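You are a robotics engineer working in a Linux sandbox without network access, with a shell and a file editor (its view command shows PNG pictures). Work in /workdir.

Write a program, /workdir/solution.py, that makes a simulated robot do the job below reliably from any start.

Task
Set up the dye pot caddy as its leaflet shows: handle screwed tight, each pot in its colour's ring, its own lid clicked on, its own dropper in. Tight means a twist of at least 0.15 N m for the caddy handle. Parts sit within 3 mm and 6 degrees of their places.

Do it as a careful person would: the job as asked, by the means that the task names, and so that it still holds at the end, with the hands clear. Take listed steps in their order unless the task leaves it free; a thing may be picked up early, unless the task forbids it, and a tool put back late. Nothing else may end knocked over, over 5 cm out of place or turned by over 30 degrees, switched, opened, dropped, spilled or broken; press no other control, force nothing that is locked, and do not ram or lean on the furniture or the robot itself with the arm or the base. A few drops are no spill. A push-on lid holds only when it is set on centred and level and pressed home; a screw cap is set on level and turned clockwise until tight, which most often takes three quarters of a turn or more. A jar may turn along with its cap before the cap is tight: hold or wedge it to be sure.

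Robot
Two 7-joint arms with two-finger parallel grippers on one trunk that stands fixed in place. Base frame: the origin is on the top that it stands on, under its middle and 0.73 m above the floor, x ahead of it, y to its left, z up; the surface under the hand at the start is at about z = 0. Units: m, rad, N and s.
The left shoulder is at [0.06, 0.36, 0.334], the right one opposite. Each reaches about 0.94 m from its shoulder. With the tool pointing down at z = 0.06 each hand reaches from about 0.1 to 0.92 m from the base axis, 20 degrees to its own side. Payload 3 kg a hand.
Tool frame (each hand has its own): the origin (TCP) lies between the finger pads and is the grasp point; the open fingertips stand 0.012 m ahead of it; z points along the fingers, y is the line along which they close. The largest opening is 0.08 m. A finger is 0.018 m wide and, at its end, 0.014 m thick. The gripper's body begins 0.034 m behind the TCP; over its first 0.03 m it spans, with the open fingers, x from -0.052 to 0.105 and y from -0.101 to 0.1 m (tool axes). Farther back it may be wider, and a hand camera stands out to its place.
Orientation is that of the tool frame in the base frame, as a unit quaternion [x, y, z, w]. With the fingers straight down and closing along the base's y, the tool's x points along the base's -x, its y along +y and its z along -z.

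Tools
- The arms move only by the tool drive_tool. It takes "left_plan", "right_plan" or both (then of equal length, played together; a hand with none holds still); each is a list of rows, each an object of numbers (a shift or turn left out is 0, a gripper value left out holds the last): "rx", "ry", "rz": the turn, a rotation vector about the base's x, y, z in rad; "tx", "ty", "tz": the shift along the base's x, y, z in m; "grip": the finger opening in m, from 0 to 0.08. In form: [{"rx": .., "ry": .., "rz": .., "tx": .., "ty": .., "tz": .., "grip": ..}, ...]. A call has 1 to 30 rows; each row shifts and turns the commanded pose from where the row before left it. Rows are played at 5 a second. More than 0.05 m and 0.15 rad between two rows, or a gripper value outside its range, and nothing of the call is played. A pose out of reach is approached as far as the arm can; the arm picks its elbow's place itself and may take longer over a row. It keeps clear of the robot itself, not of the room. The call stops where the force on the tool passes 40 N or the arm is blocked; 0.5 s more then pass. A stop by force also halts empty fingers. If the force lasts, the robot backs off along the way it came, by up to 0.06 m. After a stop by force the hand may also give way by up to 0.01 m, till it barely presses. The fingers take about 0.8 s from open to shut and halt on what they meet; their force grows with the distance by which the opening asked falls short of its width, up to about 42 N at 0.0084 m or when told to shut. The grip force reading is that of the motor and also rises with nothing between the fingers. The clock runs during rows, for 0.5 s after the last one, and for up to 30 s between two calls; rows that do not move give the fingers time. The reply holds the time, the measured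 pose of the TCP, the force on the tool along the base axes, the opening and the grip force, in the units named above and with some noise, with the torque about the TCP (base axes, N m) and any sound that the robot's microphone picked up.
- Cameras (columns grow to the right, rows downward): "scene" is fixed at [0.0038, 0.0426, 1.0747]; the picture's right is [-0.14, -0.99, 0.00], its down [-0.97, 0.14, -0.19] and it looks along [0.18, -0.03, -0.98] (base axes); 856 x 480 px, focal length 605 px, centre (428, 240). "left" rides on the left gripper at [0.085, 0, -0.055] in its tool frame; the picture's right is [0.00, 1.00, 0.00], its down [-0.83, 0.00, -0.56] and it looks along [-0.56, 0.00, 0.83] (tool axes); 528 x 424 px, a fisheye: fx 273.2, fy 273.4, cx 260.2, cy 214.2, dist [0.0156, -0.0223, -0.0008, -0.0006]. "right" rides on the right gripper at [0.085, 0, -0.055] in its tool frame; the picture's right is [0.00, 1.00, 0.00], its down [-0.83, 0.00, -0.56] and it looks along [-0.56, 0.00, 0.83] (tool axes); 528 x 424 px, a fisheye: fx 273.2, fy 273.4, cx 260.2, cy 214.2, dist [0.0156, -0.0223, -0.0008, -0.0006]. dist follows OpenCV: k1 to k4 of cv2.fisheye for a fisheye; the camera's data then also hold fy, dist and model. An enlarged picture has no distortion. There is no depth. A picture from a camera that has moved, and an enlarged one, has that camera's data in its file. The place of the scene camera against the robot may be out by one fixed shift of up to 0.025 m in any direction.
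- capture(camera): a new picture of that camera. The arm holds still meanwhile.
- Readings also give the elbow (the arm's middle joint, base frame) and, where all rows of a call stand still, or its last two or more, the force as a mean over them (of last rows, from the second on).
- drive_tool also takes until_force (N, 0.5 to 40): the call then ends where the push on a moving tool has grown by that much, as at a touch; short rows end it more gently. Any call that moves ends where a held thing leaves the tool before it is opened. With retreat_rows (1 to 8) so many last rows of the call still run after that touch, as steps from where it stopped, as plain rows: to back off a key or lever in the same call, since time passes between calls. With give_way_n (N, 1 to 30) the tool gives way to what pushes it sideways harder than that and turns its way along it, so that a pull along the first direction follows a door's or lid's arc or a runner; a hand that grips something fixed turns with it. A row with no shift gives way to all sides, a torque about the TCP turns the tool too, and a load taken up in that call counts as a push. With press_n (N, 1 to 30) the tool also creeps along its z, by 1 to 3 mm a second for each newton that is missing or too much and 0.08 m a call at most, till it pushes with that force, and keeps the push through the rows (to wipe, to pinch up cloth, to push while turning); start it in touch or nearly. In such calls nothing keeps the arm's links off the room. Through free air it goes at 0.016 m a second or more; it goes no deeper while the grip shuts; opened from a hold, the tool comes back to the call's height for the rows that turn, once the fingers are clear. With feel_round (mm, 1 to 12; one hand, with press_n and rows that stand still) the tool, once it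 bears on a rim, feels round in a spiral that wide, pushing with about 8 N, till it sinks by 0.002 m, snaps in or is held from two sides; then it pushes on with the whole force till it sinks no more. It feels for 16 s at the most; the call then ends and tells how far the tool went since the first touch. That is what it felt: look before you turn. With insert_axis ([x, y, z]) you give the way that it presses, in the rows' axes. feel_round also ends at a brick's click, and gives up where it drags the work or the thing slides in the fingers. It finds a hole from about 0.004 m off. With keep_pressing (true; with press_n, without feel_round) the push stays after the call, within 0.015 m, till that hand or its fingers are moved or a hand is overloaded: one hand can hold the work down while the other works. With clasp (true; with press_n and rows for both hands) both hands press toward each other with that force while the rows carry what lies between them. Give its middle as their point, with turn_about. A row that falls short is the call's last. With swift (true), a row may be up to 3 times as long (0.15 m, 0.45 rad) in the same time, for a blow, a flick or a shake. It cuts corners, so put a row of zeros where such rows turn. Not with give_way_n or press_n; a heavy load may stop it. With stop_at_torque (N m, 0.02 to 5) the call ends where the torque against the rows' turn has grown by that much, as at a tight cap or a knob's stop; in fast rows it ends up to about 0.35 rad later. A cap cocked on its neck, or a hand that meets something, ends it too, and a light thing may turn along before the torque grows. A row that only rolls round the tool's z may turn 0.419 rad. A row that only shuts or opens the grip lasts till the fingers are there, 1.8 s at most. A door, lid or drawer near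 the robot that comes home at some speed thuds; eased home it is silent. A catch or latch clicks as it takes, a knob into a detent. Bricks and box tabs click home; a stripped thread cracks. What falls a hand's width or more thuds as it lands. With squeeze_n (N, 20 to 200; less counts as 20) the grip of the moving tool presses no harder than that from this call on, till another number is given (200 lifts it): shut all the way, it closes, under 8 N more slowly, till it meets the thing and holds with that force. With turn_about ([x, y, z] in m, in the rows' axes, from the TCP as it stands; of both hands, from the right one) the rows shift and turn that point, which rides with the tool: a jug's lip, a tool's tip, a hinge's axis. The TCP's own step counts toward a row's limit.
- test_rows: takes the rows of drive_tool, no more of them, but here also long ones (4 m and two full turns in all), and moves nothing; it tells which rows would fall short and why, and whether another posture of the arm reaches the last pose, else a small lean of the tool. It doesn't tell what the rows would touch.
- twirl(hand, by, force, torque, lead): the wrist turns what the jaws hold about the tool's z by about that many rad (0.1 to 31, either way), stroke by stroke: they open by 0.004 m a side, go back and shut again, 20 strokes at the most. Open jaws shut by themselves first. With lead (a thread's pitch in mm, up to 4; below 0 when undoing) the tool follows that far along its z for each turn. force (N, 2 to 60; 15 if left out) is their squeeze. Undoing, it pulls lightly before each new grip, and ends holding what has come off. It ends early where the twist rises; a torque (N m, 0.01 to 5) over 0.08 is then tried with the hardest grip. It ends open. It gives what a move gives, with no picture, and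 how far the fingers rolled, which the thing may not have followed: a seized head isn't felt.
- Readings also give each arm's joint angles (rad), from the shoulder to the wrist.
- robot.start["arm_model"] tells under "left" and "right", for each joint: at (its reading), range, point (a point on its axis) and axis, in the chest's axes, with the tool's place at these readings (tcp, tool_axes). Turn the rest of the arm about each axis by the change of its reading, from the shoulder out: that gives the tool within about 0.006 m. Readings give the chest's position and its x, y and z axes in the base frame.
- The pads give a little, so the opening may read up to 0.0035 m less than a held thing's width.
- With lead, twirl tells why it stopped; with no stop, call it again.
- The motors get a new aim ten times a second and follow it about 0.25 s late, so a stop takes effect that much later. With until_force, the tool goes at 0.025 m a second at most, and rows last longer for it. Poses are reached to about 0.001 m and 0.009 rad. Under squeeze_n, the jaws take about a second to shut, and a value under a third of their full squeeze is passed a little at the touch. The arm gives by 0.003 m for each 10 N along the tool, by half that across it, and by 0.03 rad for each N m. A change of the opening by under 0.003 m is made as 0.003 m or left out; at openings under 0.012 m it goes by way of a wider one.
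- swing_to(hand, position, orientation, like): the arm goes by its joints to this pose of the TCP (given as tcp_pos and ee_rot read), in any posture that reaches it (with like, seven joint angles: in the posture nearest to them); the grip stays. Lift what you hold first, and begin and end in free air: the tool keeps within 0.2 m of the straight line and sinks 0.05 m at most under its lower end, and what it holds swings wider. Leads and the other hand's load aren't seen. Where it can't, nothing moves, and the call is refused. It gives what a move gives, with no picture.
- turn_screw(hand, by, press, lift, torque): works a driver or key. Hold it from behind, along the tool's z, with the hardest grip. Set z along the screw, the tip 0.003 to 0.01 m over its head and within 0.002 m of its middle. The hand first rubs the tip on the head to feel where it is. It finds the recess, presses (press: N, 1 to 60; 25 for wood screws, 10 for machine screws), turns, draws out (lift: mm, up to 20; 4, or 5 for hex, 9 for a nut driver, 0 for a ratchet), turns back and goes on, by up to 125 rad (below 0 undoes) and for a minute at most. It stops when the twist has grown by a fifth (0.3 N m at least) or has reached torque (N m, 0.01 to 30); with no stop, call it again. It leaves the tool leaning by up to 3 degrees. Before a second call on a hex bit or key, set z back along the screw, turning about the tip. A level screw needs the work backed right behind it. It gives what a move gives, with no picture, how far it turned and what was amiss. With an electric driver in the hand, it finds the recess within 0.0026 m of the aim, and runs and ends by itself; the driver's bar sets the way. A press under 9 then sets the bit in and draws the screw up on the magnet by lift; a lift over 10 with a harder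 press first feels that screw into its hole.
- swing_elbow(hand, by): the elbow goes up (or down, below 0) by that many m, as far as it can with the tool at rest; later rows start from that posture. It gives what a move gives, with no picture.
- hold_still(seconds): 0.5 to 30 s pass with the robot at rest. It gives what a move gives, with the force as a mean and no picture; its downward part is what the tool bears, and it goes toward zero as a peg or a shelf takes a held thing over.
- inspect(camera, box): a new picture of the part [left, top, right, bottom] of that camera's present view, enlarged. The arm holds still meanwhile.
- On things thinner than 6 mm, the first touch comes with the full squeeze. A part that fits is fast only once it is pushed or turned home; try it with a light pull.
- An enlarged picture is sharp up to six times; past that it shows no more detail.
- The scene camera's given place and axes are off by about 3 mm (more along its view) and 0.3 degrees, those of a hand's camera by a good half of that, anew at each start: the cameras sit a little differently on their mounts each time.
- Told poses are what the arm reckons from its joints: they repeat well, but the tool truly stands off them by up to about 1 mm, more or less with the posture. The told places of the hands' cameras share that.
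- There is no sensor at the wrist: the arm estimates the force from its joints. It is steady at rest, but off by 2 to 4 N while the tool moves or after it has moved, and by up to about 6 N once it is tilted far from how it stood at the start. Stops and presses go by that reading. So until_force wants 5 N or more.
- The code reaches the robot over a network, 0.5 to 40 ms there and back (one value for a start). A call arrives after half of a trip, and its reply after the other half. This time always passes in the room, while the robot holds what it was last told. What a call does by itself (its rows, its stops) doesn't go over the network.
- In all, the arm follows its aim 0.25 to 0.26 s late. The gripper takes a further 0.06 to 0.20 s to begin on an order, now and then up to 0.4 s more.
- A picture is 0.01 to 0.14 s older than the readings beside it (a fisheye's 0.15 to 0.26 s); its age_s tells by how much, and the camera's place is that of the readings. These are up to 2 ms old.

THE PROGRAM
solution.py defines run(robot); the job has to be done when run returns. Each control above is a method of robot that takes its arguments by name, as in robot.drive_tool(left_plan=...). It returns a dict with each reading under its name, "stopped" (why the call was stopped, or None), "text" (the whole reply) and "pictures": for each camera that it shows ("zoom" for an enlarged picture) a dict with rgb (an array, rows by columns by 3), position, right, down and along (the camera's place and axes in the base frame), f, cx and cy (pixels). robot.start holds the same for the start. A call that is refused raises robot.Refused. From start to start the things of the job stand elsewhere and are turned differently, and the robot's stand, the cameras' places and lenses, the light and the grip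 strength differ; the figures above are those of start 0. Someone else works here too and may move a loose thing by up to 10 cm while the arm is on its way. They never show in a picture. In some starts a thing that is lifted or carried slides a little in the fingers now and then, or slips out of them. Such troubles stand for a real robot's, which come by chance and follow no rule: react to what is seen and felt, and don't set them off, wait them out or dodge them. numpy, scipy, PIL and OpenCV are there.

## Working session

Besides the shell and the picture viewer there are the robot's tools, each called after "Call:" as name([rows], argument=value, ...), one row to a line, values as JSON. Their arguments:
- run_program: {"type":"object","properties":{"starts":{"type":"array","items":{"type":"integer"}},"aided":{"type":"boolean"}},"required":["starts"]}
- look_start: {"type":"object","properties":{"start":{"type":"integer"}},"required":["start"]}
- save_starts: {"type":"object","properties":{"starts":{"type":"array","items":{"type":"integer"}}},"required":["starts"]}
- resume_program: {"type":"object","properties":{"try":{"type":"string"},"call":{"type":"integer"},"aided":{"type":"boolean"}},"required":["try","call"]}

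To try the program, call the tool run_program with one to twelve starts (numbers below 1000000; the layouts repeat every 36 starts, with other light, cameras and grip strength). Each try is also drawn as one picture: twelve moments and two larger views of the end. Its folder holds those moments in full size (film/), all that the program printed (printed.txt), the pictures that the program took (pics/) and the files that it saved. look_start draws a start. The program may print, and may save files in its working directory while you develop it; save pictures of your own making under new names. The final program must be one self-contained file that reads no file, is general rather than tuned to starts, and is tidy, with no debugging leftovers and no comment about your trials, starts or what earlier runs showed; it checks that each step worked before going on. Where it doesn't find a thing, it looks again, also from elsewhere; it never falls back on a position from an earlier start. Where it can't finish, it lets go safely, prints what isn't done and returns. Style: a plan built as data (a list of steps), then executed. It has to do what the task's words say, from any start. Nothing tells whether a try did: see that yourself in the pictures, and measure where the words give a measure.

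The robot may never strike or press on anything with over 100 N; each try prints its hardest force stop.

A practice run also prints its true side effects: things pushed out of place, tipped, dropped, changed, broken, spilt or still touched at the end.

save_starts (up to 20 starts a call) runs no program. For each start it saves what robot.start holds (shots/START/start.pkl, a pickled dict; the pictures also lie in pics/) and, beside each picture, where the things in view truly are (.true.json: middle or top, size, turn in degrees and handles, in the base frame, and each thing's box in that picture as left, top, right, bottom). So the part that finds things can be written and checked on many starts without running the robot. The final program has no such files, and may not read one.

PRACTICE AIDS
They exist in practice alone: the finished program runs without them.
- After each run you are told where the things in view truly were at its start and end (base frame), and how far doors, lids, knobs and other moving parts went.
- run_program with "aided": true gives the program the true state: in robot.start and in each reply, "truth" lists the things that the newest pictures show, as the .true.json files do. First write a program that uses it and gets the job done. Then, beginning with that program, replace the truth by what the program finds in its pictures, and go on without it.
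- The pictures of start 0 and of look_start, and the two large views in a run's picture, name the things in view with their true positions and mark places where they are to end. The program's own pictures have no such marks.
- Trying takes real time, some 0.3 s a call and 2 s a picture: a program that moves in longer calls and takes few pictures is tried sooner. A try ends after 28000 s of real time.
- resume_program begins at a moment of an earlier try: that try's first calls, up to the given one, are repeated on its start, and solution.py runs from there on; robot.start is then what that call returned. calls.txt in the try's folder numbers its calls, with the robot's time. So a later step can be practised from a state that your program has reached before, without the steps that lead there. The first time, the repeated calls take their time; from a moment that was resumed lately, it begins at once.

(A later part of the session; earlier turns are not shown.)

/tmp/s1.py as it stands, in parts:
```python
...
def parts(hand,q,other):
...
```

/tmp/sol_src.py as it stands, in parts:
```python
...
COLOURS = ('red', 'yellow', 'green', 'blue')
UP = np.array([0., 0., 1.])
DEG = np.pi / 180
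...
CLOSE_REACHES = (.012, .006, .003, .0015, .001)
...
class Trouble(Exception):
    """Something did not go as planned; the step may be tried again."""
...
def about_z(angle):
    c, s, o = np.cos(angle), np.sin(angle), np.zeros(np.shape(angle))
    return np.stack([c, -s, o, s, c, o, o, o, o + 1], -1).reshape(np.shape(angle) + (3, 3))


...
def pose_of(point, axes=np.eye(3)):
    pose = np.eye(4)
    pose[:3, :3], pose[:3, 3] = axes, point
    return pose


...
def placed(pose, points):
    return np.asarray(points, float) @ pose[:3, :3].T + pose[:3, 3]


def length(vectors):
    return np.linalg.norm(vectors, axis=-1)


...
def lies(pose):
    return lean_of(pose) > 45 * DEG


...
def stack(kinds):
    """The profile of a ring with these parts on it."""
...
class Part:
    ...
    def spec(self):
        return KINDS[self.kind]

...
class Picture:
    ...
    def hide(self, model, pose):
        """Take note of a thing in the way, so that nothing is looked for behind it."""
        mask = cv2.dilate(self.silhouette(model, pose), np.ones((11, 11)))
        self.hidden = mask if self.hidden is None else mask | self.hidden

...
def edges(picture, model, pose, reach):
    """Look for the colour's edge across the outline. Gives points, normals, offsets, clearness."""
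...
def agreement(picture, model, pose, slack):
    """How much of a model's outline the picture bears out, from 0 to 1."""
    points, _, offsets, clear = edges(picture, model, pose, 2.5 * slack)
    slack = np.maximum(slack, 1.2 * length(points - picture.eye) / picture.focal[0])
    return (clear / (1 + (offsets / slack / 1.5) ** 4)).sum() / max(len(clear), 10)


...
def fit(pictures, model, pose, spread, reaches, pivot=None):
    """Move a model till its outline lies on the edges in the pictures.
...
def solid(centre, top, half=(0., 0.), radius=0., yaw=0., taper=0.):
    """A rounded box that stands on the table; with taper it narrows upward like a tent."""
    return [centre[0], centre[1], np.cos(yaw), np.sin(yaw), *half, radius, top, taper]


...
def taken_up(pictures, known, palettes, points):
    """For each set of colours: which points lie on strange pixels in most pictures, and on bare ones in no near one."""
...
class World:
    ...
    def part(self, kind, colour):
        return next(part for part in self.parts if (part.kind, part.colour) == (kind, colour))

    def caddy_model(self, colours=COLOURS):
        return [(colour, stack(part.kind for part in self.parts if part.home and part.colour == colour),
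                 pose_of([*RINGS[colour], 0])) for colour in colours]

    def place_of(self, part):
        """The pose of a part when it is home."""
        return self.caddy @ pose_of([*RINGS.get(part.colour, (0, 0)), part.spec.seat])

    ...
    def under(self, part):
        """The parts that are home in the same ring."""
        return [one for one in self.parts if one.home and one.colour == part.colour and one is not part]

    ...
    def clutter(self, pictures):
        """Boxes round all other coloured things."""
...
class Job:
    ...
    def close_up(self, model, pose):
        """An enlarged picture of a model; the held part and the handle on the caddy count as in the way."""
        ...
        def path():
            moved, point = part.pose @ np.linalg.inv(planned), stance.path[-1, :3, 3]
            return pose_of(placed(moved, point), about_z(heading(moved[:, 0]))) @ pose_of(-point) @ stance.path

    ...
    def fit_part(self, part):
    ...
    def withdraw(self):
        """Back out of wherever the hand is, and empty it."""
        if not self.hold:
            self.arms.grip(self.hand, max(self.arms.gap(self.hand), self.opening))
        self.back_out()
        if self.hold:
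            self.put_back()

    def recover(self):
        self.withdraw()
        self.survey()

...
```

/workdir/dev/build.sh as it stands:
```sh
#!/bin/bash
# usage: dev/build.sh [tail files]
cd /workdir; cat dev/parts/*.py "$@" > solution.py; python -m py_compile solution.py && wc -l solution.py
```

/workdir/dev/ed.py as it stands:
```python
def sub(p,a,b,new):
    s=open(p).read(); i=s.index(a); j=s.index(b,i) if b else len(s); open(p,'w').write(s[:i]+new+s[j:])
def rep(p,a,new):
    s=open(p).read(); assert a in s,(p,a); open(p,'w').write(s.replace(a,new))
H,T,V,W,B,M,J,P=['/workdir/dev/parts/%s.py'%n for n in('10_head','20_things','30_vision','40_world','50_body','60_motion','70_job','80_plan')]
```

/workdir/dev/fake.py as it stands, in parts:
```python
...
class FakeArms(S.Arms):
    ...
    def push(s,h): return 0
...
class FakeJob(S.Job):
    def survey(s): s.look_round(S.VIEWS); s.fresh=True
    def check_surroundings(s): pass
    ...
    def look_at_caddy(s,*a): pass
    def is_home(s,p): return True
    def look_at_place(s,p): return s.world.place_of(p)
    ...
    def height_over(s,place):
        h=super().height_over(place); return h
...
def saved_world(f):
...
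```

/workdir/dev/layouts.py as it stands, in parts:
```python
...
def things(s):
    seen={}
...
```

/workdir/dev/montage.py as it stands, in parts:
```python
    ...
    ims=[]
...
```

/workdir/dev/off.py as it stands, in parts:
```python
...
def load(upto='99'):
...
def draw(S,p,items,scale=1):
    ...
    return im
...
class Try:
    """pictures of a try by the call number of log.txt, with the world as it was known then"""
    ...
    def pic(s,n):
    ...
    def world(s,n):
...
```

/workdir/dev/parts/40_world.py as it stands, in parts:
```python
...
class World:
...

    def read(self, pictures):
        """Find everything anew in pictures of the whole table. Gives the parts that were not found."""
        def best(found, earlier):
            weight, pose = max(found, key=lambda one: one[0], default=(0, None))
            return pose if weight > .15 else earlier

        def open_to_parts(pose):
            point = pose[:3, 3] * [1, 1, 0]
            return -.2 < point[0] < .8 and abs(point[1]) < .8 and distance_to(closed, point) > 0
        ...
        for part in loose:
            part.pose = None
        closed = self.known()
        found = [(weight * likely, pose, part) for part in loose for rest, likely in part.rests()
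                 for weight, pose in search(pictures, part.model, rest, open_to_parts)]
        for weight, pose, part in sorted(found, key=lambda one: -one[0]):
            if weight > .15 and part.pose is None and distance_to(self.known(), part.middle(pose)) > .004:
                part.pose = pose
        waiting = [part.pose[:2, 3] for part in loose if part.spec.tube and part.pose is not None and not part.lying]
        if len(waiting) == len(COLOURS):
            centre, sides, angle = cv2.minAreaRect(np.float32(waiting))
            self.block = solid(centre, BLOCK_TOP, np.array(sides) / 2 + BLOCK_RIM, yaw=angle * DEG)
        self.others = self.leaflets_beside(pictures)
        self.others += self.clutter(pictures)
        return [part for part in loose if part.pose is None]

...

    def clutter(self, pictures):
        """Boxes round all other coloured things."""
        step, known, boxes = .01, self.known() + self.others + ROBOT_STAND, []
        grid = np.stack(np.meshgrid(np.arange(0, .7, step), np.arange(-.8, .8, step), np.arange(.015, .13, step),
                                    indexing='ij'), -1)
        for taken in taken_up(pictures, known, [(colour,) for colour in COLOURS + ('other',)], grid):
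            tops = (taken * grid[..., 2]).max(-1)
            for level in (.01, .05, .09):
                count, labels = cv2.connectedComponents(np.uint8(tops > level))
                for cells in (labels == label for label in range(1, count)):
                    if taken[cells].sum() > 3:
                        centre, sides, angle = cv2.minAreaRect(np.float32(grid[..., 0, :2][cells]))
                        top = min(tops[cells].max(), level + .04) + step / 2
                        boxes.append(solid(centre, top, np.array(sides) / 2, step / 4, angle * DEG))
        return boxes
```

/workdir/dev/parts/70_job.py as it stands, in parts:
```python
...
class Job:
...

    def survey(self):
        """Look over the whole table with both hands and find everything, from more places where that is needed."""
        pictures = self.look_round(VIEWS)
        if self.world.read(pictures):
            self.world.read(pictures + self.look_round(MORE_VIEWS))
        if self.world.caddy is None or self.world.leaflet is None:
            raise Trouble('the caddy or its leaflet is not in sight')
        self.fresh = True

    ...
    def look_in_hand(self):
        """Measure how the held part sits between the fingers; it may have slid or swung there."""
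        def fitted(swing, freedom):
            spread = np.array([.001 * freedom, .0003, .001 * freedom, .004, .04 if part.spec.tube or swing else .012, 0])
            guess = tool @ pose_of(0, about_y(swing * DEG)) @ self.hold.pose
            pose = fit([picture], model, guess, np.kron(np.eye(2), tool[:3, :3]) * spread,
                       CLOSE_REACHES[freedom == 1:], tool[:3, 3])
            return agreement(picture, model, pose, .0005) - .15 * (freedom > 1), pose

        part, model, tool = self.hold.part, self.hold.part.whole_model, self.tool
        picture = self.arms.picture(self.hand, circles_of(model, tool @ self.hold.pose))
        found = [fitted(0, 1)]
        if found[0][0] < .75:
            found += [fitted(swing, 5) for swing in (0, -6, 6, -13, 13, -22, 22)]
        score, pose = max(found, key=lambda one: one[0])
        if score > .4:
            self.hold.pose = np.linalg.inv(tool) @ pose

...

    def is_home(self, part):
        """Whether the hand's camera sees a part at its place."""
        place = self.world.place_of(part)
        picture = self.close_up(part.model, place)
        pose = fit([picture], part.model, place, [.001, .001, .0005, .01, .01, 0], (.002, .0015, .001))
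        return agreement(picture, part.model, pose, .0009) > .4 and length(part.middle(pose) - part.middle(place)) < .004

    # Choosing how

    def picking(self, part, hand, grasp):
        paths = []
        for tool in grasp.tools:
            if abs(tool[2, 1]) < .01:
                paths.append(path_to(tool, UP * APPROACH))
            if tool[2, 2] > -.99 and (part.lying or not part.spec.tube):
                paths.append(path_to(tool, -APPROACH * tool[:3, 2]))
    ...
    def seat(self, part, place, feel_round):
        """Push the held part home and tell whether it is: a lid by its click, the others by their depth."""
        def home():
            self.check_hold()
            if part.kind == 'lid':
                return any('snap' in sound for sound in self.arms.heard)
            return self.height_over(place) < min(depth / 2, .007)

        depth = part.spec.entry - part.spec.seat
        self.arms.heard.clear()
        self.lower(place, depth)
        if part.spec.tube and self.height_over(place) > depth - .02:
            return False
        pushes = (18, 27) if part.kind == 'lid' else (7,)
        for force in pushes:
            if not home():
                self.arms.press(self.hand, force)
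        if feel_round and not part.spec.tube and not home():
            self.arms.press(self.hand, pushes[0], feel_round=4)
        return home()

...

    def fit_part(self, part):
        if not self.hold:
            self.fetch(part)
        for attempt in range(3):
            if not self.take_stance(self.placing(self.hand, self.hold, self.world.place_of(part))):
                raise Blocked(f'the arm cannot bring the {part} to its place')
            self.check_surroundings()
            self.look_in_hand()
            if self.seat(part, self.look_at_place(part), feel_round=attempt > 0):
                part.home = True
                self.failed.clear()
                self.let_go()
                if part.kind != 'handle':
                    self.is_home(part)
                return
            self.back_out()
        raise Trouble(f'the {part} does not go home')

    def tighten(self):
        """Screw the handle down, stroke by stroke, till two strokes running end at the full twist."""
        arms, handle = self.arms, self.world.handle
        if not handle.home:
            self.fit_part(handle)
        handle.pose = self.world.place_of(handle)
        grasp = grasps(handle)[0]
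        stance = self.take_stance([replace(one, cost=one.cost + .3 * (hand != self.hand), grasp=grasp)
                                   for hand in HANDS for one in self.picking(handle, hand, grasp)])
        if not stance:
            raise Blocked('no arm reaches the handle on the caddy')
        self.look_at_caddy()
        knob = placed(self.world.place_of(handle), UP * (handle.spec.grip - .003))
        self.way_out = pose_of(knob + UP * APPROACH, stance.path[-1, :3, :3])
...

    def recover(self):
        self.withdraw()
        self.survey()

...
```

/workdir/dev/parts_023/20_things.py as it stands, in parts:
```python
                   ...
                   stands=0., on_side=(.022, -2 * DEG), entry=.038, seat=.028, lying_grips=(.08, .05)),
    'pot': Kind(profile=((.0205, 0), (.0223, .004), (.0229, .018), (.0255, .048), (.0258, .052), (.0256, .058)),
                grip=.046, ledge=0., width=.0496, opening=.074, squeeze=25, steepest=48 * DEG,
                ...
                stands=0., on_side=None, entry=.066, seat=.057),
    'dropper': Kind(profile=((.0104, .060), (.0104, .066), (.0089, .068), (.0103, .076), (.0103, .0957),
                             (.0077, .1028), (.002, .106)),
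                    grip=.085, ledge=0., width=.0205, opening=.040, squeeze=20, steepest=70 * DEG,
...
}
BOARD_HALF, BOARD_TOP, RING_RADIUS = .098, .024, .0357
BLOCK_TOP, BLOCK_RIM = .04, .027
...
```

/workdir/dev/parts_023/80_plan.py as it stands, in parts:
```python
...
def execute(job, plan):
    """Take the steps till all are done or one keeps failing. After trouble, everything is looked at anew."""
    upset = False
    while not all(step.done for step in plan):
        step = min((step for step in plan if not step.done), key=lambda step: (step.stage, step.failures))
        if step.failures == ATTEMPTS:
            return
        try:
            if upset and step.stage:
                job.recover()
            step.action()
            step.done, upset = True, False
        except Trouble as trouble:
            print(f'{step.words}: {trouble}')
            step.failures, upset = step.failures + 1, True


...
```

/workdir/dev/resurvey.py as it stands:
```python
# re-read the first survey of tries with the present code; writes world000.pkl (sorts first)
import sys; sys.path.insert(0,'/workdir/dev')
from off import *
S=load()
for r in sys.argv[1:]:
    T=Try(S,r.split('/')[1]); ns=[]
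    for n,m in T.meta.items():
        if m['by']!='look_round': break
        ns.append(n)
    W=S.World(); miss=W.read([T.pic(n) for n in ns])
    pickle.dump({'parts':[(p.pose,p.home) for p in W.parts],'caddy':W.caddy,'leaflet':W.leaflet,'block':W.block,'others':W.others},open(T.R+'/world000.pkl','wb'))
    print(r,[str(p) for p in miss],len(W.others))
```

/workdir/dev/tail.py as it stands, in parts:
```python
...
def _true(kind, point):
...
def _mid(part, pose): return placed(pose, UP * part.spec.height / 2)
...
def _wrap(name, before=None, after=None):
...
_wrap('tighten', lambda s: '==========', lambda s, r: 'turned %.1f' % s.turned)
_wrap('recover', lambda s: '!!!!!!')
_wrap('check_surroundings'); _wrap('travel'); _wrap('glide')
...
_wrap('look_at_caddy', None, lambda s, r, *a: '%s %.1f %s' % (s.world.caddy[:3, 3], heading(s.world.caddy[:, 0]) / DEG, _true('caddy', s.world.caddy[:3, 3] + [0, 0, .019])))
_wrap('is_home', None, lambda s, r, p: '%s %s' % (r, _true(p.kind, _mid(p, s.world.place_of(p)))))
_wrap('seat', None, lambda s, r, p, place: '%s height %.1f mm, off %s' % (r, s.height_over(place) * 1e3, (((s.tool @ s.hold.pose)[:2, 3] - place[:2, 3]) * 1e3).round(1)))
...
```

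View /workdir/view/w.png

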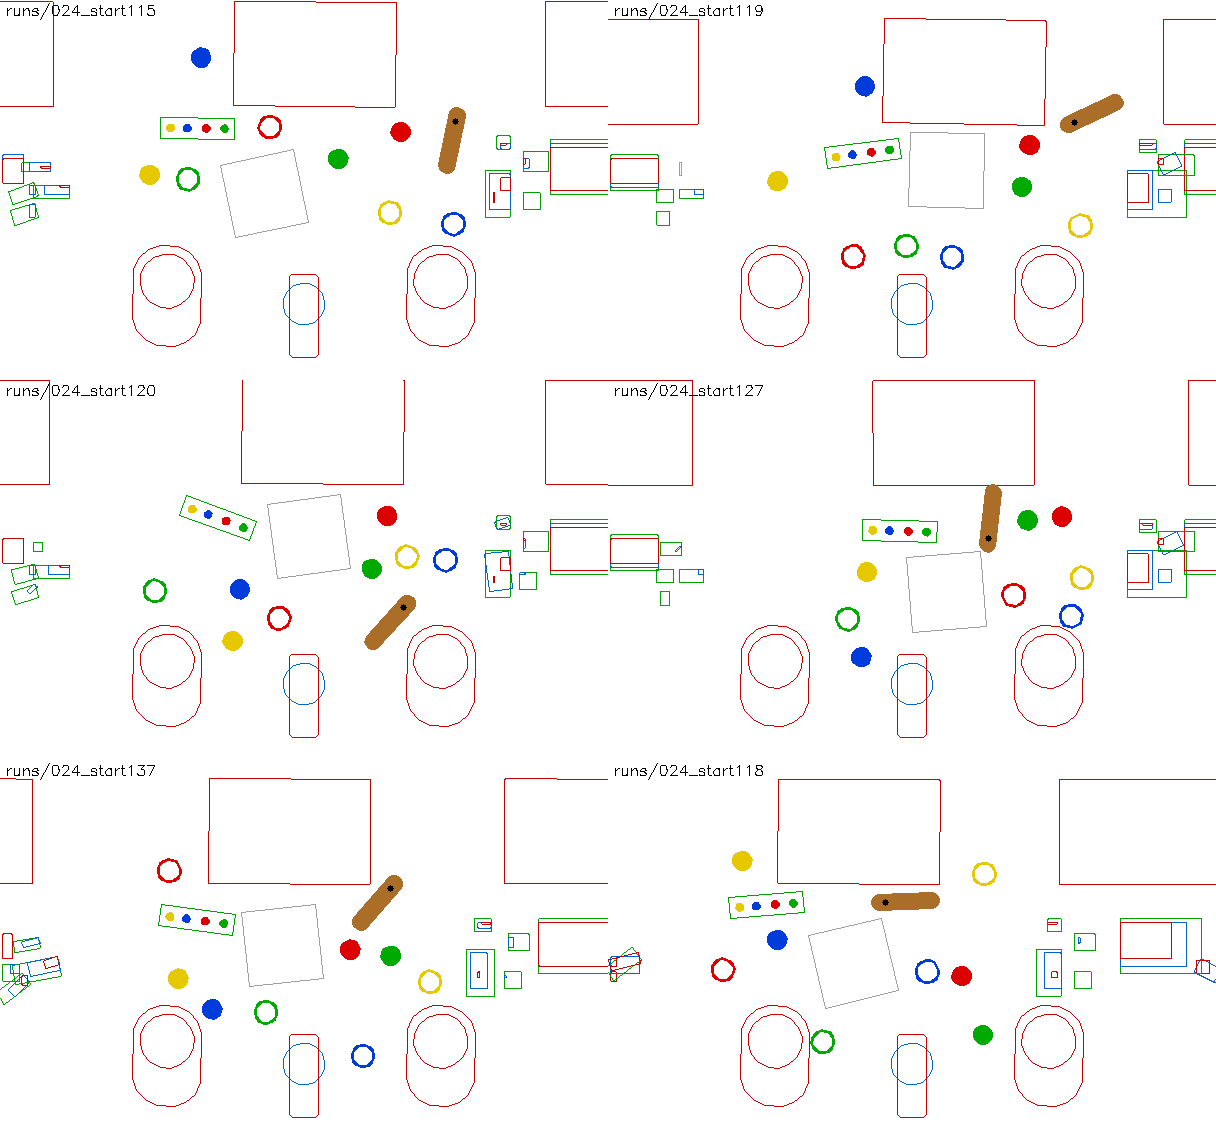

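```bash
cd /workdir && python - <<'EOF'
import sys; sys.path.insert(0,'dev')
from ed import *
sub(W,'    def clutter',None,'''    def clutter(self, pictures):
        """Boxes round all other coloured things."""
        step, known, boxes = .006, self.known() + self.others, []
        grid = np.stack(np.meshgrid(np.arange(0, .7, step), np.arange(-.8, .8, step), np.arange(.015, .14, .012),
                                    indexing='ij'), -1)
        for taken in taken_up(pictures, known, [(colour,) for colour in COLOURS + ('other',)], grid):
            tops = (taken * grid[..., 2]).max(-1)
            for level in (.01, .045, .08):
                count, labels = cv2.connectedComponents(np.uint8(tops > level))
                for cells in (labels == label for label in range(1, count)):
                    if taken[cells].sum() > 5:
                        centre, sides, angle = cv2.minAreaRect(np.float32(grid[..., 0, :2][cells]))
                        top = tops[cells].max() + .012 if level > .07 else min(tops[cells].max() + .012, level + .04)
                        boxes.append(solid(centre, top, np.array(sides) / 2, step / 2, angle * DEG))
        return boxes


''')
EOF
time (OMP_NUM_THREADS=1 python dev/resurvey.py runs/024_start{115,119,120,142,112,139} > /dev/null &
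OMP_NUM_THREADS=1 python dev/resurvey.py runs/024_start{127,137,118,143,123,117} >/dev/null; wait); python - <<'EOF'
import sys; sys.path.insert(0,'dev')
from fake import *
np.set_printoptions(precision=3,suppress=True,linewidth=150)
for r in sorted(glob.glob('runs/024*')):
    W=saved_world(r+'/world000.pkl'); ly=W.leaflet[1,3]
    print(r[-3:],len(W.others),' '.join('(%.2f %.2f %.0fx%.0f h%.0f)'%(o[0],o[1]-ly,o[4]*2e3,o[5]*2e3,o[7]*1e3) for o in W.others if -.56<o[1]-ly<.5 and o[7]>.06))
EOF
```

```text
112 23 (0.42 -0.49 48x18 h85) (0.42 -0.48 42x12 h147) (0.30 -0.47 107x60 h85) (0.28 -0.53 36x36 h85) (0.31 -0.46 86x54 h147) (0.37 -0.54 54x42 h85) (0.37 -0.52 18x24 h111)
115 30 (0.42 -0.50 30x12 h85) (0.42 -0.50 18x12 h135) (0.30 -0.49 103x57 h85) (0.28 -0.55 12x0 h63) (0.28 -0.48 18x18 h123) (0.31 -0.50 36x42 h147) (0.37 -0.55 11x27 h111)
117 38 
118 29 (0.37 -0.51 30x12 h85) (0.37 -0.51 18x6 h135) (0.25 -0.50 42x96 h85) (0.23 -0.51 12x24 h123)
119 25 (0.42 -0.48 48x18 h85) (0.42 -0.48 42x12 h147) (0.30 -0.46 107x60 h85) (0.28 -0.53 36x36 h85) (0.31 -0.46 86x53 h147) (0.37 -0.54 54x42 h85) (0.37 -0.52 18x24 h111)
120 27 (0.42 -0.48 30x12 h85) (0.42 -0.48 18x12 h135) (0.29 -0.46 60x96 h85) (0.28 -0.45 18x24 h111) (0.31 -0.48 36x42 h147) (0.37 -0.53 23x28 h85) (0.37 -0.53 8x21 h111)
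123 33 (0.37 -0.49 42x12 h85) (0.37 -0.49 12x30 h135) (0.25 -0.48 42x102 h85) (0.22 -0.56 6x0 h63) (0.23 -0.49 18x24 h123)
127 24 (0.42 -0.51 48x18 h85) (0.42 -0.51 42x12 h147) (0.30 -0.49 106x60 h85) (0.28 -0.56 36x36 h85) (0.31 -0.49 86x55 h147) (0.37 -0.55 16x27 h111)
137 32 (0.37 -0.51 48x18 h85) (0.37 -0.52 30x15 h135) (0.25 -0.50 99x44 h85) (0.23 -0.50 18x24 h123)
139 28 (0.42 -0.52 18x30 h85) (0.42 -0.52 18x12 h135) (0.30 -0.50 54x102 h85) (0.28 -0.49 18x24 h111) (0.31 -0.51 30x42 h147)
142 23 (0.42 -0.52 48x18 h85) (0.42 -0.52 42x12 h147) (0.30 -0.51 107x59 h85) (0.31 -0.50 86x54 h147)
143 28 
real	1m2.281s
user	2m1.307s
sys	0m1.070s
```

```bash
cd /workdir && (OMP_NUM_THREADS=1 python dev/fake.py runs/024_start{115,119,120,127,137,142} > /tmp/fa.txt 2>&1 &) ; OMP_NUM_THREADS=1 python dev/fake.py runs/024_start{118,112,139,143,123,117} > /tmp/fb.txt 2>&1; sleep 30; cat /tmp/fa.txt /tmp/fb.txt
```

```text
115 r+45,l-0 r+10 r-10 r-10 l-20 r+10 l+20 l+20 l+40,l-10 r-0 r-10 r+0 r-10 | swings 73 short 0 way 63 worst 3.0 t 45
119 r-25,r+10 r+10 r-10 l-10 l-20 r+10 r+40,r+20 r-10 l-10 l+0 l-0 l-0 l-0 | swings 78 short 0 way 62 worst 3.0 t 41
120 l+0R30,NONE,NONE,r-25,r-0 r+10 r-10 r+10 r-10 r+10 r+20 r-10 l-10 l-0 l+0 l-0 l+0 | swings 73 short 0 way 53 worst 5.6 t 41
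127 l+25R-15,l+0 r+10 r+10 r+10 r+20,l-10 l-0 l-20 r+0 r+50,l-10 l+0 l+0 l+0 l-0 | swings 82 short 0 way 63 worst 3.6 t 64
137 r-25R-15,r+0 r+10 r-10 r+20 r-10 l-10 l-20 r-10 r+50,r-10 r-0 r-10 r-0 r-10 | swings 67 short 0 way 58 worst 4.4 t 41
142 l+0R-30,r+35R-15,l-10 r+10 r-10 r+10 l+10 l-10 r-10 r-10 l-10 l+0 l-0 l-0 l+0 | swings 75 short 0 way 61 worst 5.7 t 42
118 r-12R30,NONE,NONE,NONE,r-25R15,r+0 r+20 l-10 r+40 r-10 l+20 l-10 r-20,r+0 r-10 r-10 l+10 r-0 l+20 | swings 84 short 0 way 79 worst 5.6 t 51
112 r+35,l+0 l+10 r-0 r+10 r+10 l-10 l+0 r-10 r-20 l-0 l-0 l-0 l-10 | swings 71 short 0 way 63 worst 2.8 t 43
139 r-25,r-0 l-10 l+10 l-10 l+10 r-10 r+20 r-20 l-10 l-0 l+0 l-0 l-0 | swings 73 short 0 way 55 worst 3.0 t 33
143 r+35,r+0 r-10 l+10 l+10 r+10 r-10 l-20 l-10 l+10 l+0 l+0 l+0 l-0 | swings 69 short 0 way 55 worst 3.5 t 33
123 r+35,r-0 r+10 l-10 r-20 r+10 r+0 l-10 l-10,r+10 r+10 r-0 l+0 r-0 r-10 | swings 83 short 0 way 66 worst 2.0 t 52
117 r+35,r+0 r-10 r-10 r+10 r-10 r-10 l-10 l+10 l-0 l+0 l-0 l+0 l-0 | swings 62 short 0 way 44 worst 2.2 t 34
```

```bash
cd /workdir && cat > dev/bias.py <<'EOF'
import sys; sys.path.insert(0,'/workdir/dev')
from off import *
from collections import defaultdict
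S=load(); np.set_printoptions(precision=2,suppress=True)
NAME={'handle':'caddy handle','pot':'dye pot','lid':'pot lid','dropper':'dropper'}
E=defaultdict(list)
def true(m,name,p):
    c=[np.array(t['centre']) for t in m['truth'] if t['name']==name]
    if c:
        c=min(c,key=lambda c:S.length(c-p))
        if S.length(c-p)<.008: return c
for r in sys.argv[1:]:
    T=Try(S,r.split('/')[1])
    for n,m in T.meta.items():
        R=m['tool'][:3,:3]; u=np.cross(R[:,1],-S.UP); u/=S.length(u); F=np.array([u,np.cross(S.UP,u),S.UP])
        if u@R[:,0]<0: F[:2]*=-1
        W=T.world(n)
        if m['by']=='look_in_hand' and R[2,2]<-.9:
            p=T.pic(n); part=W.parts[m['held']]; pose=m['tool']@m['in_hand']
            if S.lies(pose): continue
            for _ in range(2): pose=S.fit([p],part.whole_model,pose,np.kron(np.eye(2),R)*[.001,.0003,.001,.004,.04 if part.spec.tube else .012,0],S.CLOSE_REACHES[1:],m['tool'][:3,3])
            mid=S.placed(pose,S.UP*part.spec.height/2); c=true(m,NAME[part.kind],mid)
            if c is not None: E['held '+part.kind].append(F@(mid-c)); E['held '+part.kind+' '+part.colour].append(F@(mid-c))
        if m['by']=='look_at':
            p=T.pic(n); part=min((q for q in W.parts if q.pose is not None and not q.home),key=lambda q:S.length((q.pose[:3,3]-m['tool'][:3,3])[:2]))
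            if part.lying: continue
            pose=part.pose.copy(); pose[2,3]=part.spec.stands
            pose=S.fit([p],part.model,pose,[.006,.006,.003,0,0,0],S.CLOSE_REACHES)
            mid=S.placed(pose,S.UP*part.spec.height/2); c=true(m,NAME[part.kind],mid)
            if c is not None: E['loose %s %s'%(part.kind,'far' if S.length(mid-m['tool'][:3,3])>.06 else 'near')].append(F@(mid-c))
        if m['by']=='look_at_caddy' and m['held']:
            p=T.pic(n); part=W.parts[m['held']]; p.hide(part.whole_model,m['tool']@m['in_hand']); p.hide(W.handle.model,W.place_of(W.handle))
            t=[t for t in m['truth'] if t['name']=='pot caddy']
            if not t: continue
            t=t[0]; C=S.pose_of([*t['centre'][:2],0],S.about_z(np.radians(t['yaw'])))
            for z,name in ((.003,'free'),(1e-6,'fixed')):
                pose=S.fit([p],W.caddy_model([part.colour]),C,[.006,.006,z,0,0,0],S.CLOSE_REACHES)
                E['ring for %s z %s'%(part.kind,name)].append(F@(pose-C)[:3,3])
for k in sorted(E): e=np.array(E[k])*1e3; print('%-28s n %3d mean (toward camera, side, up) %s sd %s'%(k,len(e),e.mean(0),e.std(0)))
EOF
python dev/bias.py runs/023*
```

```text
held dropper                 n  47 mean (toward camera, side, up) [0.94 0.33 1.02] sd [0.86 0.67 0.61]
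held dropper blue            n  12 mean (toward camera, side, up) [0.69 0.28 0.75] sd [0.42 0.45 0.5 ]
held dropper green           n  12 mean (toward camera, side, up) [0.97 0.46 1.14] sd [0.96 0.9  0.44]
held dropper red             n  12 mean (toward camera, side, up) [1.1  0.41 1.22] sd [1.11 0.39 0.58]
held dropper yellow          n  11 mean (toward camera, side, up) [1.02 0.16 0.97] sd [0.72 0.76 0.76]
held handle                  n   8 mean (toward camera, side, up) [-0.32 -0.12 -0.47] sd [0.94 0.95 0.55]
held handle wood             n   8 mean (toward camera, side, up) [-0.32 -0.12 -0.47] sd [0.94 0.95 0.55]
held lid                     n  32 mean (toward camera, side, up) [0.71 0.37 0.26] sd [1.18 0.77 0.59]
held lid blue                n   8 mean (toward camera, side, up) [0.67 0.61 0.22] sd [1.   0.74 0.49]
held lid green               n   8 mean (toward camera, side, up) [ 0.45 -0.1   0.28] sd [1.51 0.53 0.85]
held lid red                 n   8 mean (toward camera, side, up) [0.76 0.4  0.26] sd [1.14 0.82 0.6 ]
held lid yellow              n   8 mean (toward camera, side, up) [0.98 0.58 0.26] sd [0.91 0.76 0.29]
held pot                     n  37 mean (toward camera, side, up) [ 2.01 -0.08  1.27] sd [1.33 0.7  0.42]
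held pot blue                n   9 mean (toward camera, side, up) [ 2.18 -0.19  1.24] sd [0.78 0.82 0.23]
held pot green               n  10 mean (toward camera, side, up) [ 1.56 -0.02  1.37] sd [1.2  0.88 0.4 ]
held pot red                 n   8 mean (toward camera, side, up) [ 2.28 -0.05  1.01] sd [1.39 0.46 0.56]
held pot yellow              n  10 mean (toward camera, side, up) [ 2.11 -0.07  1.39] sd [1.65 0.48 0.33]
loose dropper far            n  16 mean (toward camera, side, up) [0.29 0.95 1.53] sd [1.   0.95 1.29]
loose dropper near           n  16 mean (toward camera, side, up) [0.87 0.92 1.37] sd [0.87 0.92 0.4 ]
loose handle far             n   4 mean (toward camera, side, up) [0.5  0.14 1.25] sd [1.14 1.15 0.25]
loose handle near            n   4 mean (toward camera, side, up) [0.47 0.16 0.32] sd [1.21 1.   0.74]
loose lid far                n  18 mean (toward camera, side, up) [0.91 0.38 0.77] sd [1.22 0.83 0.29]
loose lid near               n  17 mean (toward camera, side, up) [0.9  0.49 0.44] sd [1.05 0.87 0.38]
loose pot far                n  17 mean (toward camera, side, up) [ 1.37 -0.14  2.18] sd [1.23 0.83 0.95]
loose pot near               n  16 mean (toward camera, side, up) [ 1.29 -0.13  1.06] sd [1.35 0.65 0.34]
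ring for dropper z fixed     n  16 mean (toward camera, side, up) [0.02 0.26 0.  ] sd [1.3  0.94 0.  ]
ring for dropper z free      n  16 mean (toward camera, side, up) [0.33 0.26 1.43] sd [1.3  0.93 1.09]
ring for lid z fixed         n  16 mean (toward camera, side, up) [0.2  0.54 0.  ] sd [1.42 0.83 0.  ]
ring for lid z free          n  16 mean (toward camera, side, up) [0.78 0.49 2.18] sd [1.52 0.77 1.11]
ring for pot z fixed         n  21 mean (toward camera, side, up) [ 0.   -0.15  0.  ] sd [1.16 0.98 0.  ]
ring for pot z free          n  21 mean (toward camera, side, up) [ 0.52 -0.1   2.66] sd [1.24 0.97 0.73]
```

```bash
cd /workdir && python - <<'EOF'
import sys; sys.path.insert(0,'dev')
from ed import *
rep(T,"((.0205, 0), (.0223, .004), (.0229, .018), (.0255, .048), (.0258, .052), (.0256, .058))","((.0208, 0), (.0226, .004), (.0232, .018), (.0258, .048), (.0261, .052), (.026, .058))")
rep(T,".098, .024, .0357",".098, .024, .036")
rep(T,"((.0104, .060), (.0104, .066), (.0089, .068), (.0103, .076), (.0103, .0957),\n                             (.0077, .1028), (.002, .106))","((.0105, .060), (.0105, .066), (.009, .068), (.0104, .076), (.0104, .0957),\n                             (.0078, .1028), (.002, .106))")
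EOF
python dev/bias.py runs/023* | grep -vE 'red|blue|green|yellow|wood'
```

```text
held dropper                 n  47 mean (toward camera, side, up) [0.75 0.32 0.88] sd [0.85 0.66 0.57]
held handle                  n   8 mean (toward camera, side, up) [-0.32 -0.12 -0.47] sd [0.94 0.95 0.55]
held lid                     n  32 mean (toward camera, side, up) [0.71 0.37 0.26] sd [1.18 0.77 0.59]
held pot                     n  37 mean (toward camera, side, up) [ 1.3  -0.07  0.8 ] sd [1.3  0.69 0.42]
loose dropper far            n  16 mean (toward camera, side, up) [-0.17  0.96  0.85] sd [0.98 0.95 1.33]
loose dropper near           n  16 mean (toward camera, side, up) [0.53 0.93 1.21] sd [0.78 0.92 0.42]
loose handle far             n   4 mean (toward camera, side, up) [0.5  0.14 1.25] sd [1.14 1.15 0.25]
loose handle near            n   4 mean (toward camera, side, up) [0.47 0.16 0.32] sd [1.21 1.   0.74]
loose lid far                n  18 mean (toward camera, side, up) [0.91 0.38 0.77] sd [1.22 0.83 0.29]
loose lid near               n  17 mean (toward camera, side, up) [0.9  0.49 0.44] sd [1.05 0.87 0.38]
loose pot far                n  17 mean (toward camera, side, up) [ 0.36 -0.14  0.75] sd [1.04 0.83 0.6 ]
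loose pot near               n  16 mean (toward camera, side, up) [ 0.2  -0.12  0.54] sd [1.25 0.66 0.38]
ring for dropper z fixed     n  16 mean (toward camera, side, up) [-0.31  0.25  0.  ] sd [1.32 0.88 0.  ]
ring for dropper z free      n  16 mean (toward camera, side, up) [-0.19  0.28  0.63] sd [1.31 0.91 1.03]
ring for lid z fixed         n  16 mean (toward camera, side, up) [-0.1   0.51  0.  ] sd [1.41 0.76 0.  ]
ring for lid z free          n  16 mean (toward camera, side, up) [0.06 0.49 0.6 ] sd [1.52 0.76 1.14]
ring for pot z fixed         n  21 mean (toward camera, side, up) [-0.35 -0.11  0.  ] sd [1.18 0.97 0.  ]
ring for pot z free          n  21 mean (toward camera, side, up) [-0.13 -0.1   0.85] sd [1.19 0.97 0.72]
```

```bash
cd /workdir && cat > /tmp/t.py <<'EOF'
import sys; sys.path.insert(0,'/workdir/dev')
from off import *
S=load(); np.set_printoptions(precision=2,suppress=True,linewidth=170); ims=[]; R_={}
for r in ('023_start1','023_start5','023_start8','023_start13'):
    T=Try(S,r); last=None
    for n,m in T.meta.items():
        if m['by']=='look_in_hand' and 1<=m['held']<=4:
            p=T.pic(n); part=T.world(n).parts[m['held']]; pose=first=m['tool']@m['in_hand']; R=m['tool'][:3,:3]
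            if last!=m['held']:
                last=m['held']
                pts,nrm,off,clear=S.edges(p,part.model,first,.003); z=S.placed(np.linalg.inv(first),pts)[:,2]; nx=nrm@R[:,0]; nz=nrm[:,2]
                for a,b,c,d in zip(z,nx,off,clear):
                    if d>.5: R_.setdefault(('z%02d'%(int(a*100+.01)*10),'near' if b>.4 else 'far' if b<-.4 else 'side'),[]).append(c*1e3)
                pose=S.fit([p],part.whole_model,pose,np.kron(np.eye(2),R)*[.001,.0003,.001,.004,.012,0],S.CLOSE_REACHES[1:],m['tool'][:3,3])
                print(r,part,'moved bottom',((pose-first)[:3,3]@R*1e3),'top',(S.placed(pose-first,S.UP*.058)@R*1e3))
                if len(ims)<4 and m['held'] in(2,4): ims.append(cv2.resize(draw(S,p,[(part.model,first)]),(600,600)))
for k in sorted(R_): print(k,len(R_[k]),'%.2f'%np.median(R_[k]))
cv2.imwrite('/workdir/view/a.png',np.hstack(ims[:2]))
EOF
python /tmp/t.py
```

```text
023_start1 red pot moved bottom [-0.9  -0.    0.11] top [-0.82 -0.01  0.1 ]
023_start1 yellow pot moved bottom [0.44 0.24 0.03] top [0.39 0.18 0.04]
023_start1 green pot moved bottom [0.86 0.53 0.02] top [0.81 0.43 0.02]
023_start1 blue pot moved bottom [0.5  0.41 0.62] top [0.31 0.35 0.58]
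023_start5 red pot moved bottom [-0.25  0.37  0.22] top [-0.2   0.26  0.21]
023_start5 yellow pot moved bottom [-1.11 -0.19 -0.05] top [-0.84 -0.16 -0.  ]
023_start5 blue pot moved bottom [-0.29  0.42  0.14] top [-0.47  0.33  0.11]
023_start5 green pot moved bottom [ 1.14  0.53 -0.44] top [ 1.01  0.42 -0.42]
023_start8 red pot moved bottom [-0.44 -0.58  0.45] top [-0.43 -0.46  0.45]
023_start8 yellow pot moved bottom [0.15 0.19 0.02] top [0.1  0.19 0.02]
023_start8 green pot moved bottom [ 0.67 -0.33 -0.19] top [ 0.32 -0.25 -0.25]
023_start8 blue pot moved bottom [-0.08 -0.37  0.26] top [-0.1  -0.28  0.27]
023_start13 red pot moved bottom [-0.08 -0.08 -0.17] top [-0.36 -0.06 -0.22]
023_start13 yellow pot moved bottom [-0.28 -0.12 -0.35] top [-0.21 -0.12 -0.36]
023_start13 green pot moved bottom [ 1.01  0.09 -0.59] top [ 1.09  0.04 -0.57]
023_start13 blue pot moved bottom [ 0.2   0.3  -0.57] top [ 0.23  0.24 -0.57]
('z00', 'near') 364 -0.62
('z00', 'side') 103 -1.23
('z10', 'near') 8 -1.00
('z10', 'side') 127 -0.62
('z20', 'near') 32 -0.92
('z20', 'side') 93 -0.62
('z30', 'near') 32 -0.77
('z30', 'side') 60 -0.31
('z40', 'near') 15 0.77
('z40', 'side') 35 0.62
('z50', 'far') 48 -0.31
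('z50', 'side') 247 -0.15
```

View /workdir/view/a.png

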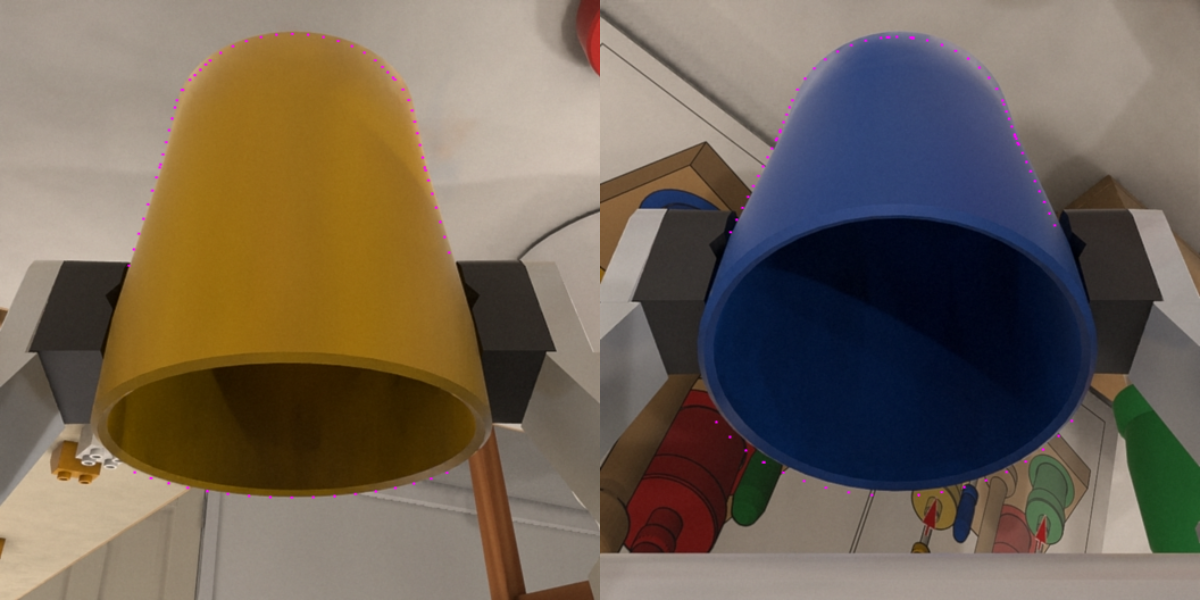

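```bash
cd /workdir && cat > /tmp/t.py <<'EOF'
import sys; sys.path.insert(0,'/workdir/dev')
from off import *
from collections import defaultdict
S=load(); np.set_printoptions(precision=2,suppress=True,linewidth=170); E=defaultdict(list)
def test(W,pics,part):
    out=[]
    for part.home in (True,False):
        model=W.caddy_model([part.colour]); sc=[]
        for p in pics:
            pose=S.fit([p],model,W.caddy,[.001,.001,.0003,0,0,0],(.003,.0015,.001)); sc.append(S.agreement(p,model,pose,.0009))
        out.append(np.mean(sc))
    return out
for r in ('023_start1','023_start5','023_start8','023_start13'):
    T=Try(S,r); last=None
    for n,m in T.meta.items():
        if m['held']: last=m['held']
        if m['by']=='is_home' or m['by']=='look_at_caddy' and m['held']:
            W=T.world(n); part=W.parts[last]; p=T.pic(n); p.hide(W.handle.model,W.place_of(W.handle))
            if m['held']: p.hide(part.whole_model,m['tool']@m['in_hand'])
            a,b=test(W,[p],part); E[part.kind,m['by']].append((a,b))
for k in sorted(E): e=np.array(E[k]); print(k,'with',e[:,0].min().round(2),e[:,0].max().round(2),'without',e[:,1].min().round(2),e[:,1].max().round(2),'diff',np.sort(e[:,0]-e[:,1])[[0,1,-2,-1]])
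EOF
python /tmp/t.py
```

```text
('dropper', 'is_home') with 0.94 0.97 without 0.77 0.9 diff [0.04 0.13 0.17 0.19]
('dropper', 'look_at_caddy') with 0.69 0.89 without 0.88 0.96 diff [-0.26 -0.24 -0.04 -0.03]
('lid', 'is_home') with 0.91 0.97 without 0.38 0.49 diff [0.44 0.49 0.56 0.58]
('lid', 'look_at_caddy') with 0.58 0.69 without 0.87 0.96 diff [-0.37 -0.35 -0.25 -0.2 ]
('pot', 'is_home') with 0.85 0.97 without 0.64 0.69 diff [0.18 0.23 0.31 0.33]
('pot', 'look_at_caddy') with 0.61 0.77 without 0.96 0.97 diff [-0.36 -0.35 -0.2  -0.2 ]
```

```bash
cd /workdir && python - <<'EOF'
import sys; sys.path.insert(0,'dev')
from ed import *
rep(W,'''    def read(self, pictures):''','''    def sighting(self, pictures, part):
        """How much better the pictures bear out a ring with this part on it than without it."""
        before, scores = part.home, []
        for part.home in (True, False):
            model = self.caddy_model([part.colour])
            poses = [fit([one], model, self.caddy, [.001, .001, .0003, 0, 0, 0], (.003, .0015)) for one in pictures]
            scores.append([agreement(one, model, pose, .0009) for one, pose in zip(pictures, poses)])
        part.home = before
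        return np.mean(np.subtract(*scores))

    def read(self, pictures):''')
rep(W,'''        waiting = [part.pose''','''        for part in loose:      # a pot or a dropper may have slipped straight into its place
            if part.pose is None and len(self.under(part)) == {'pot': 0, 'dropper': 2}.get(part.kind):
                part.home = self.sighting(pictures, part) > .03
        waiting = [part.pose''')
rep(W,"return [part for part in loose if part.pose is None]","return [part for part in loose if part.pose is None and not part.home]")
sub(J,'    def is_home','    # Choosing how','''    def check_home(self, part):
        """Make sure by sight that a part has stayed in its ring or on its pot."""
        picture = self.close_up(self.world.caddy_model([part.colour]), self.world.caddy)
        if self.world.sighting([picture], part) < -.05:
            part.home = False
            raise Trouble(f'the {part} has not stayed in its place')

''')
rep(J,"self.is_home(part)","self.check_home(part)")
rep(J,'''    def fit_part(self, part):
        if not self.hold:''','''    def fit_part(self, part):
        if part.home:
            return
        if not self.hold:''')
rep(J,'''        if not handle.home:
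            self.fit_part(handle)
''','''        self.fit_part(handle)
''')
rep(J,'''        if score > .4:
            self.hold.pose''','''        moved = length(placed(pose - tool @ self.hold.pose, [[0, 0, 0], UP * part.spec.height])).max()
        if score > .4 and (part.spec.tube or moved > .0025):    # a smaller change is within the error of this look
            self.hold.pose''')
rep(J,'''                return any('snap' in sound for sound in self.arms.heard)
''','''                return (any('snap' in sound for sound in self.arms.heard)
                        or self.arms.push(self.hand) > 22 and self.height_over(place) < .001)
''')
rep(J,"a lid by its click, the others by their depth","by its depth, or by the click of a lid")
rep(J,'''    def survey(self):''','''    def survey(self, thorough=False):''')
rep(J,"if self.world.read(pictures):","if thorough or self.world.read(pictures):")
rep(J,'''    def recover(self):
        self.withdraw()
        self.survey()''','''    def recover(self, thorough):
        self.withdraw()
        self.survey(thorough)''')
rep(P,"job.recover()","job.recover(thorough=step.failures > 1)")
t='dev/tail.py'
rep(t,"_wrap('is_home', None, lambda s, r, p: '%s %s' % (r, _true(p.kind, _mid(p, s.world.place_of(p)))))","_wrap('check_home', None, lambda s, r, p: '%s' % (_true(p.kind, _mid(p, s.world.place_of(p)))))")
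rep(t,"'is_home')","'check_home')")
rep(t,"_wrap('recover', lambda s: '!!!!!!')","_wrap('recover', lambda s, *a: '!!!!!!')")
rep('dev/fake.py',"def is_home(s,p)","def check_home(s,p)")
EOF
cat > /tmp/t.py <<'EOF'
import sys; sys.path.insert(0,'/workdir/dev')
from off import *
S=load()
for r,lo in (('023_start1',340),('023_start5',204)):
    T=Try(S,r); ns=[n for n,m in T.meta.items() if m['by']=='look_round' and n>lo]; pics=[T.pic(n) for n in ns]; W=T.world(ns[-1])
    for p in W.parts[1:]:
        k=['pot','lid','dropper'].index(p.kind)
        if len(W.under(p))==k: print(r,p,p.home,'%.3f'%W.sighting(pics,p))
EOF
python /tmp/t.py; dev/build.sh dev/tail.py
```

```text
023_start1 blue pot True 0.046
023_start1 red lid True 0.113
023_start1 yellow lid True 0.058
023_start1 green lid True 0.091
023_start1 blue lid False -0.106
023_start1 red dropper False -0.080
023_start1 yellow dropper False -0.058
023_start1 green dropper False -0.124
023_start5 red pot True 0.119
023_start5 yellow pot True 0.133
023_start5 green pot False -0.173
023_start5 blue pot False -0.143
023_start5 red lid False -0.151
023_start5 yellow lid False -0.047
1792 solution.py
```

```bash
cd /workdir && sed -i 's/self.sighting(pictures, part) > .03/self.sighting(pictures, part) > .02/' dev/parts/40_world.py && dev/build.sh dev/tail.py && cat > dev/sum.sh <<'EOF'
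#!/bin/bash
# anomalies of tries
for r in "$@"; do echo "== $r $(tail -1 $r/log.txt)"
grep -E 'seat False|TROUBLE|REFUSED|NONE|SHORT|thud|put_down|tighten turned|Traceback|take False|look_in_hand by.*(-|[ \[])([3-9]|[1-9][0-9])\.[0-9]*[] ].*swing' $r/log.txt | sed -E 's/ +/ /g; s/height //; s/swing_to was refused: //; s/; nothing moved//; s/SHORT row ([0-9]) \(row [0-9]: the arm would/SHORT\1/; s/; no clear.*//; s/^ ?([0-9]+) [0-9.]+ /\1 /' | cut -c1-${W:-110} | tr '\n' '|'; echo; done
EOF
chmod +x dev/sum.sh
```

```text
1792 solution.py
```

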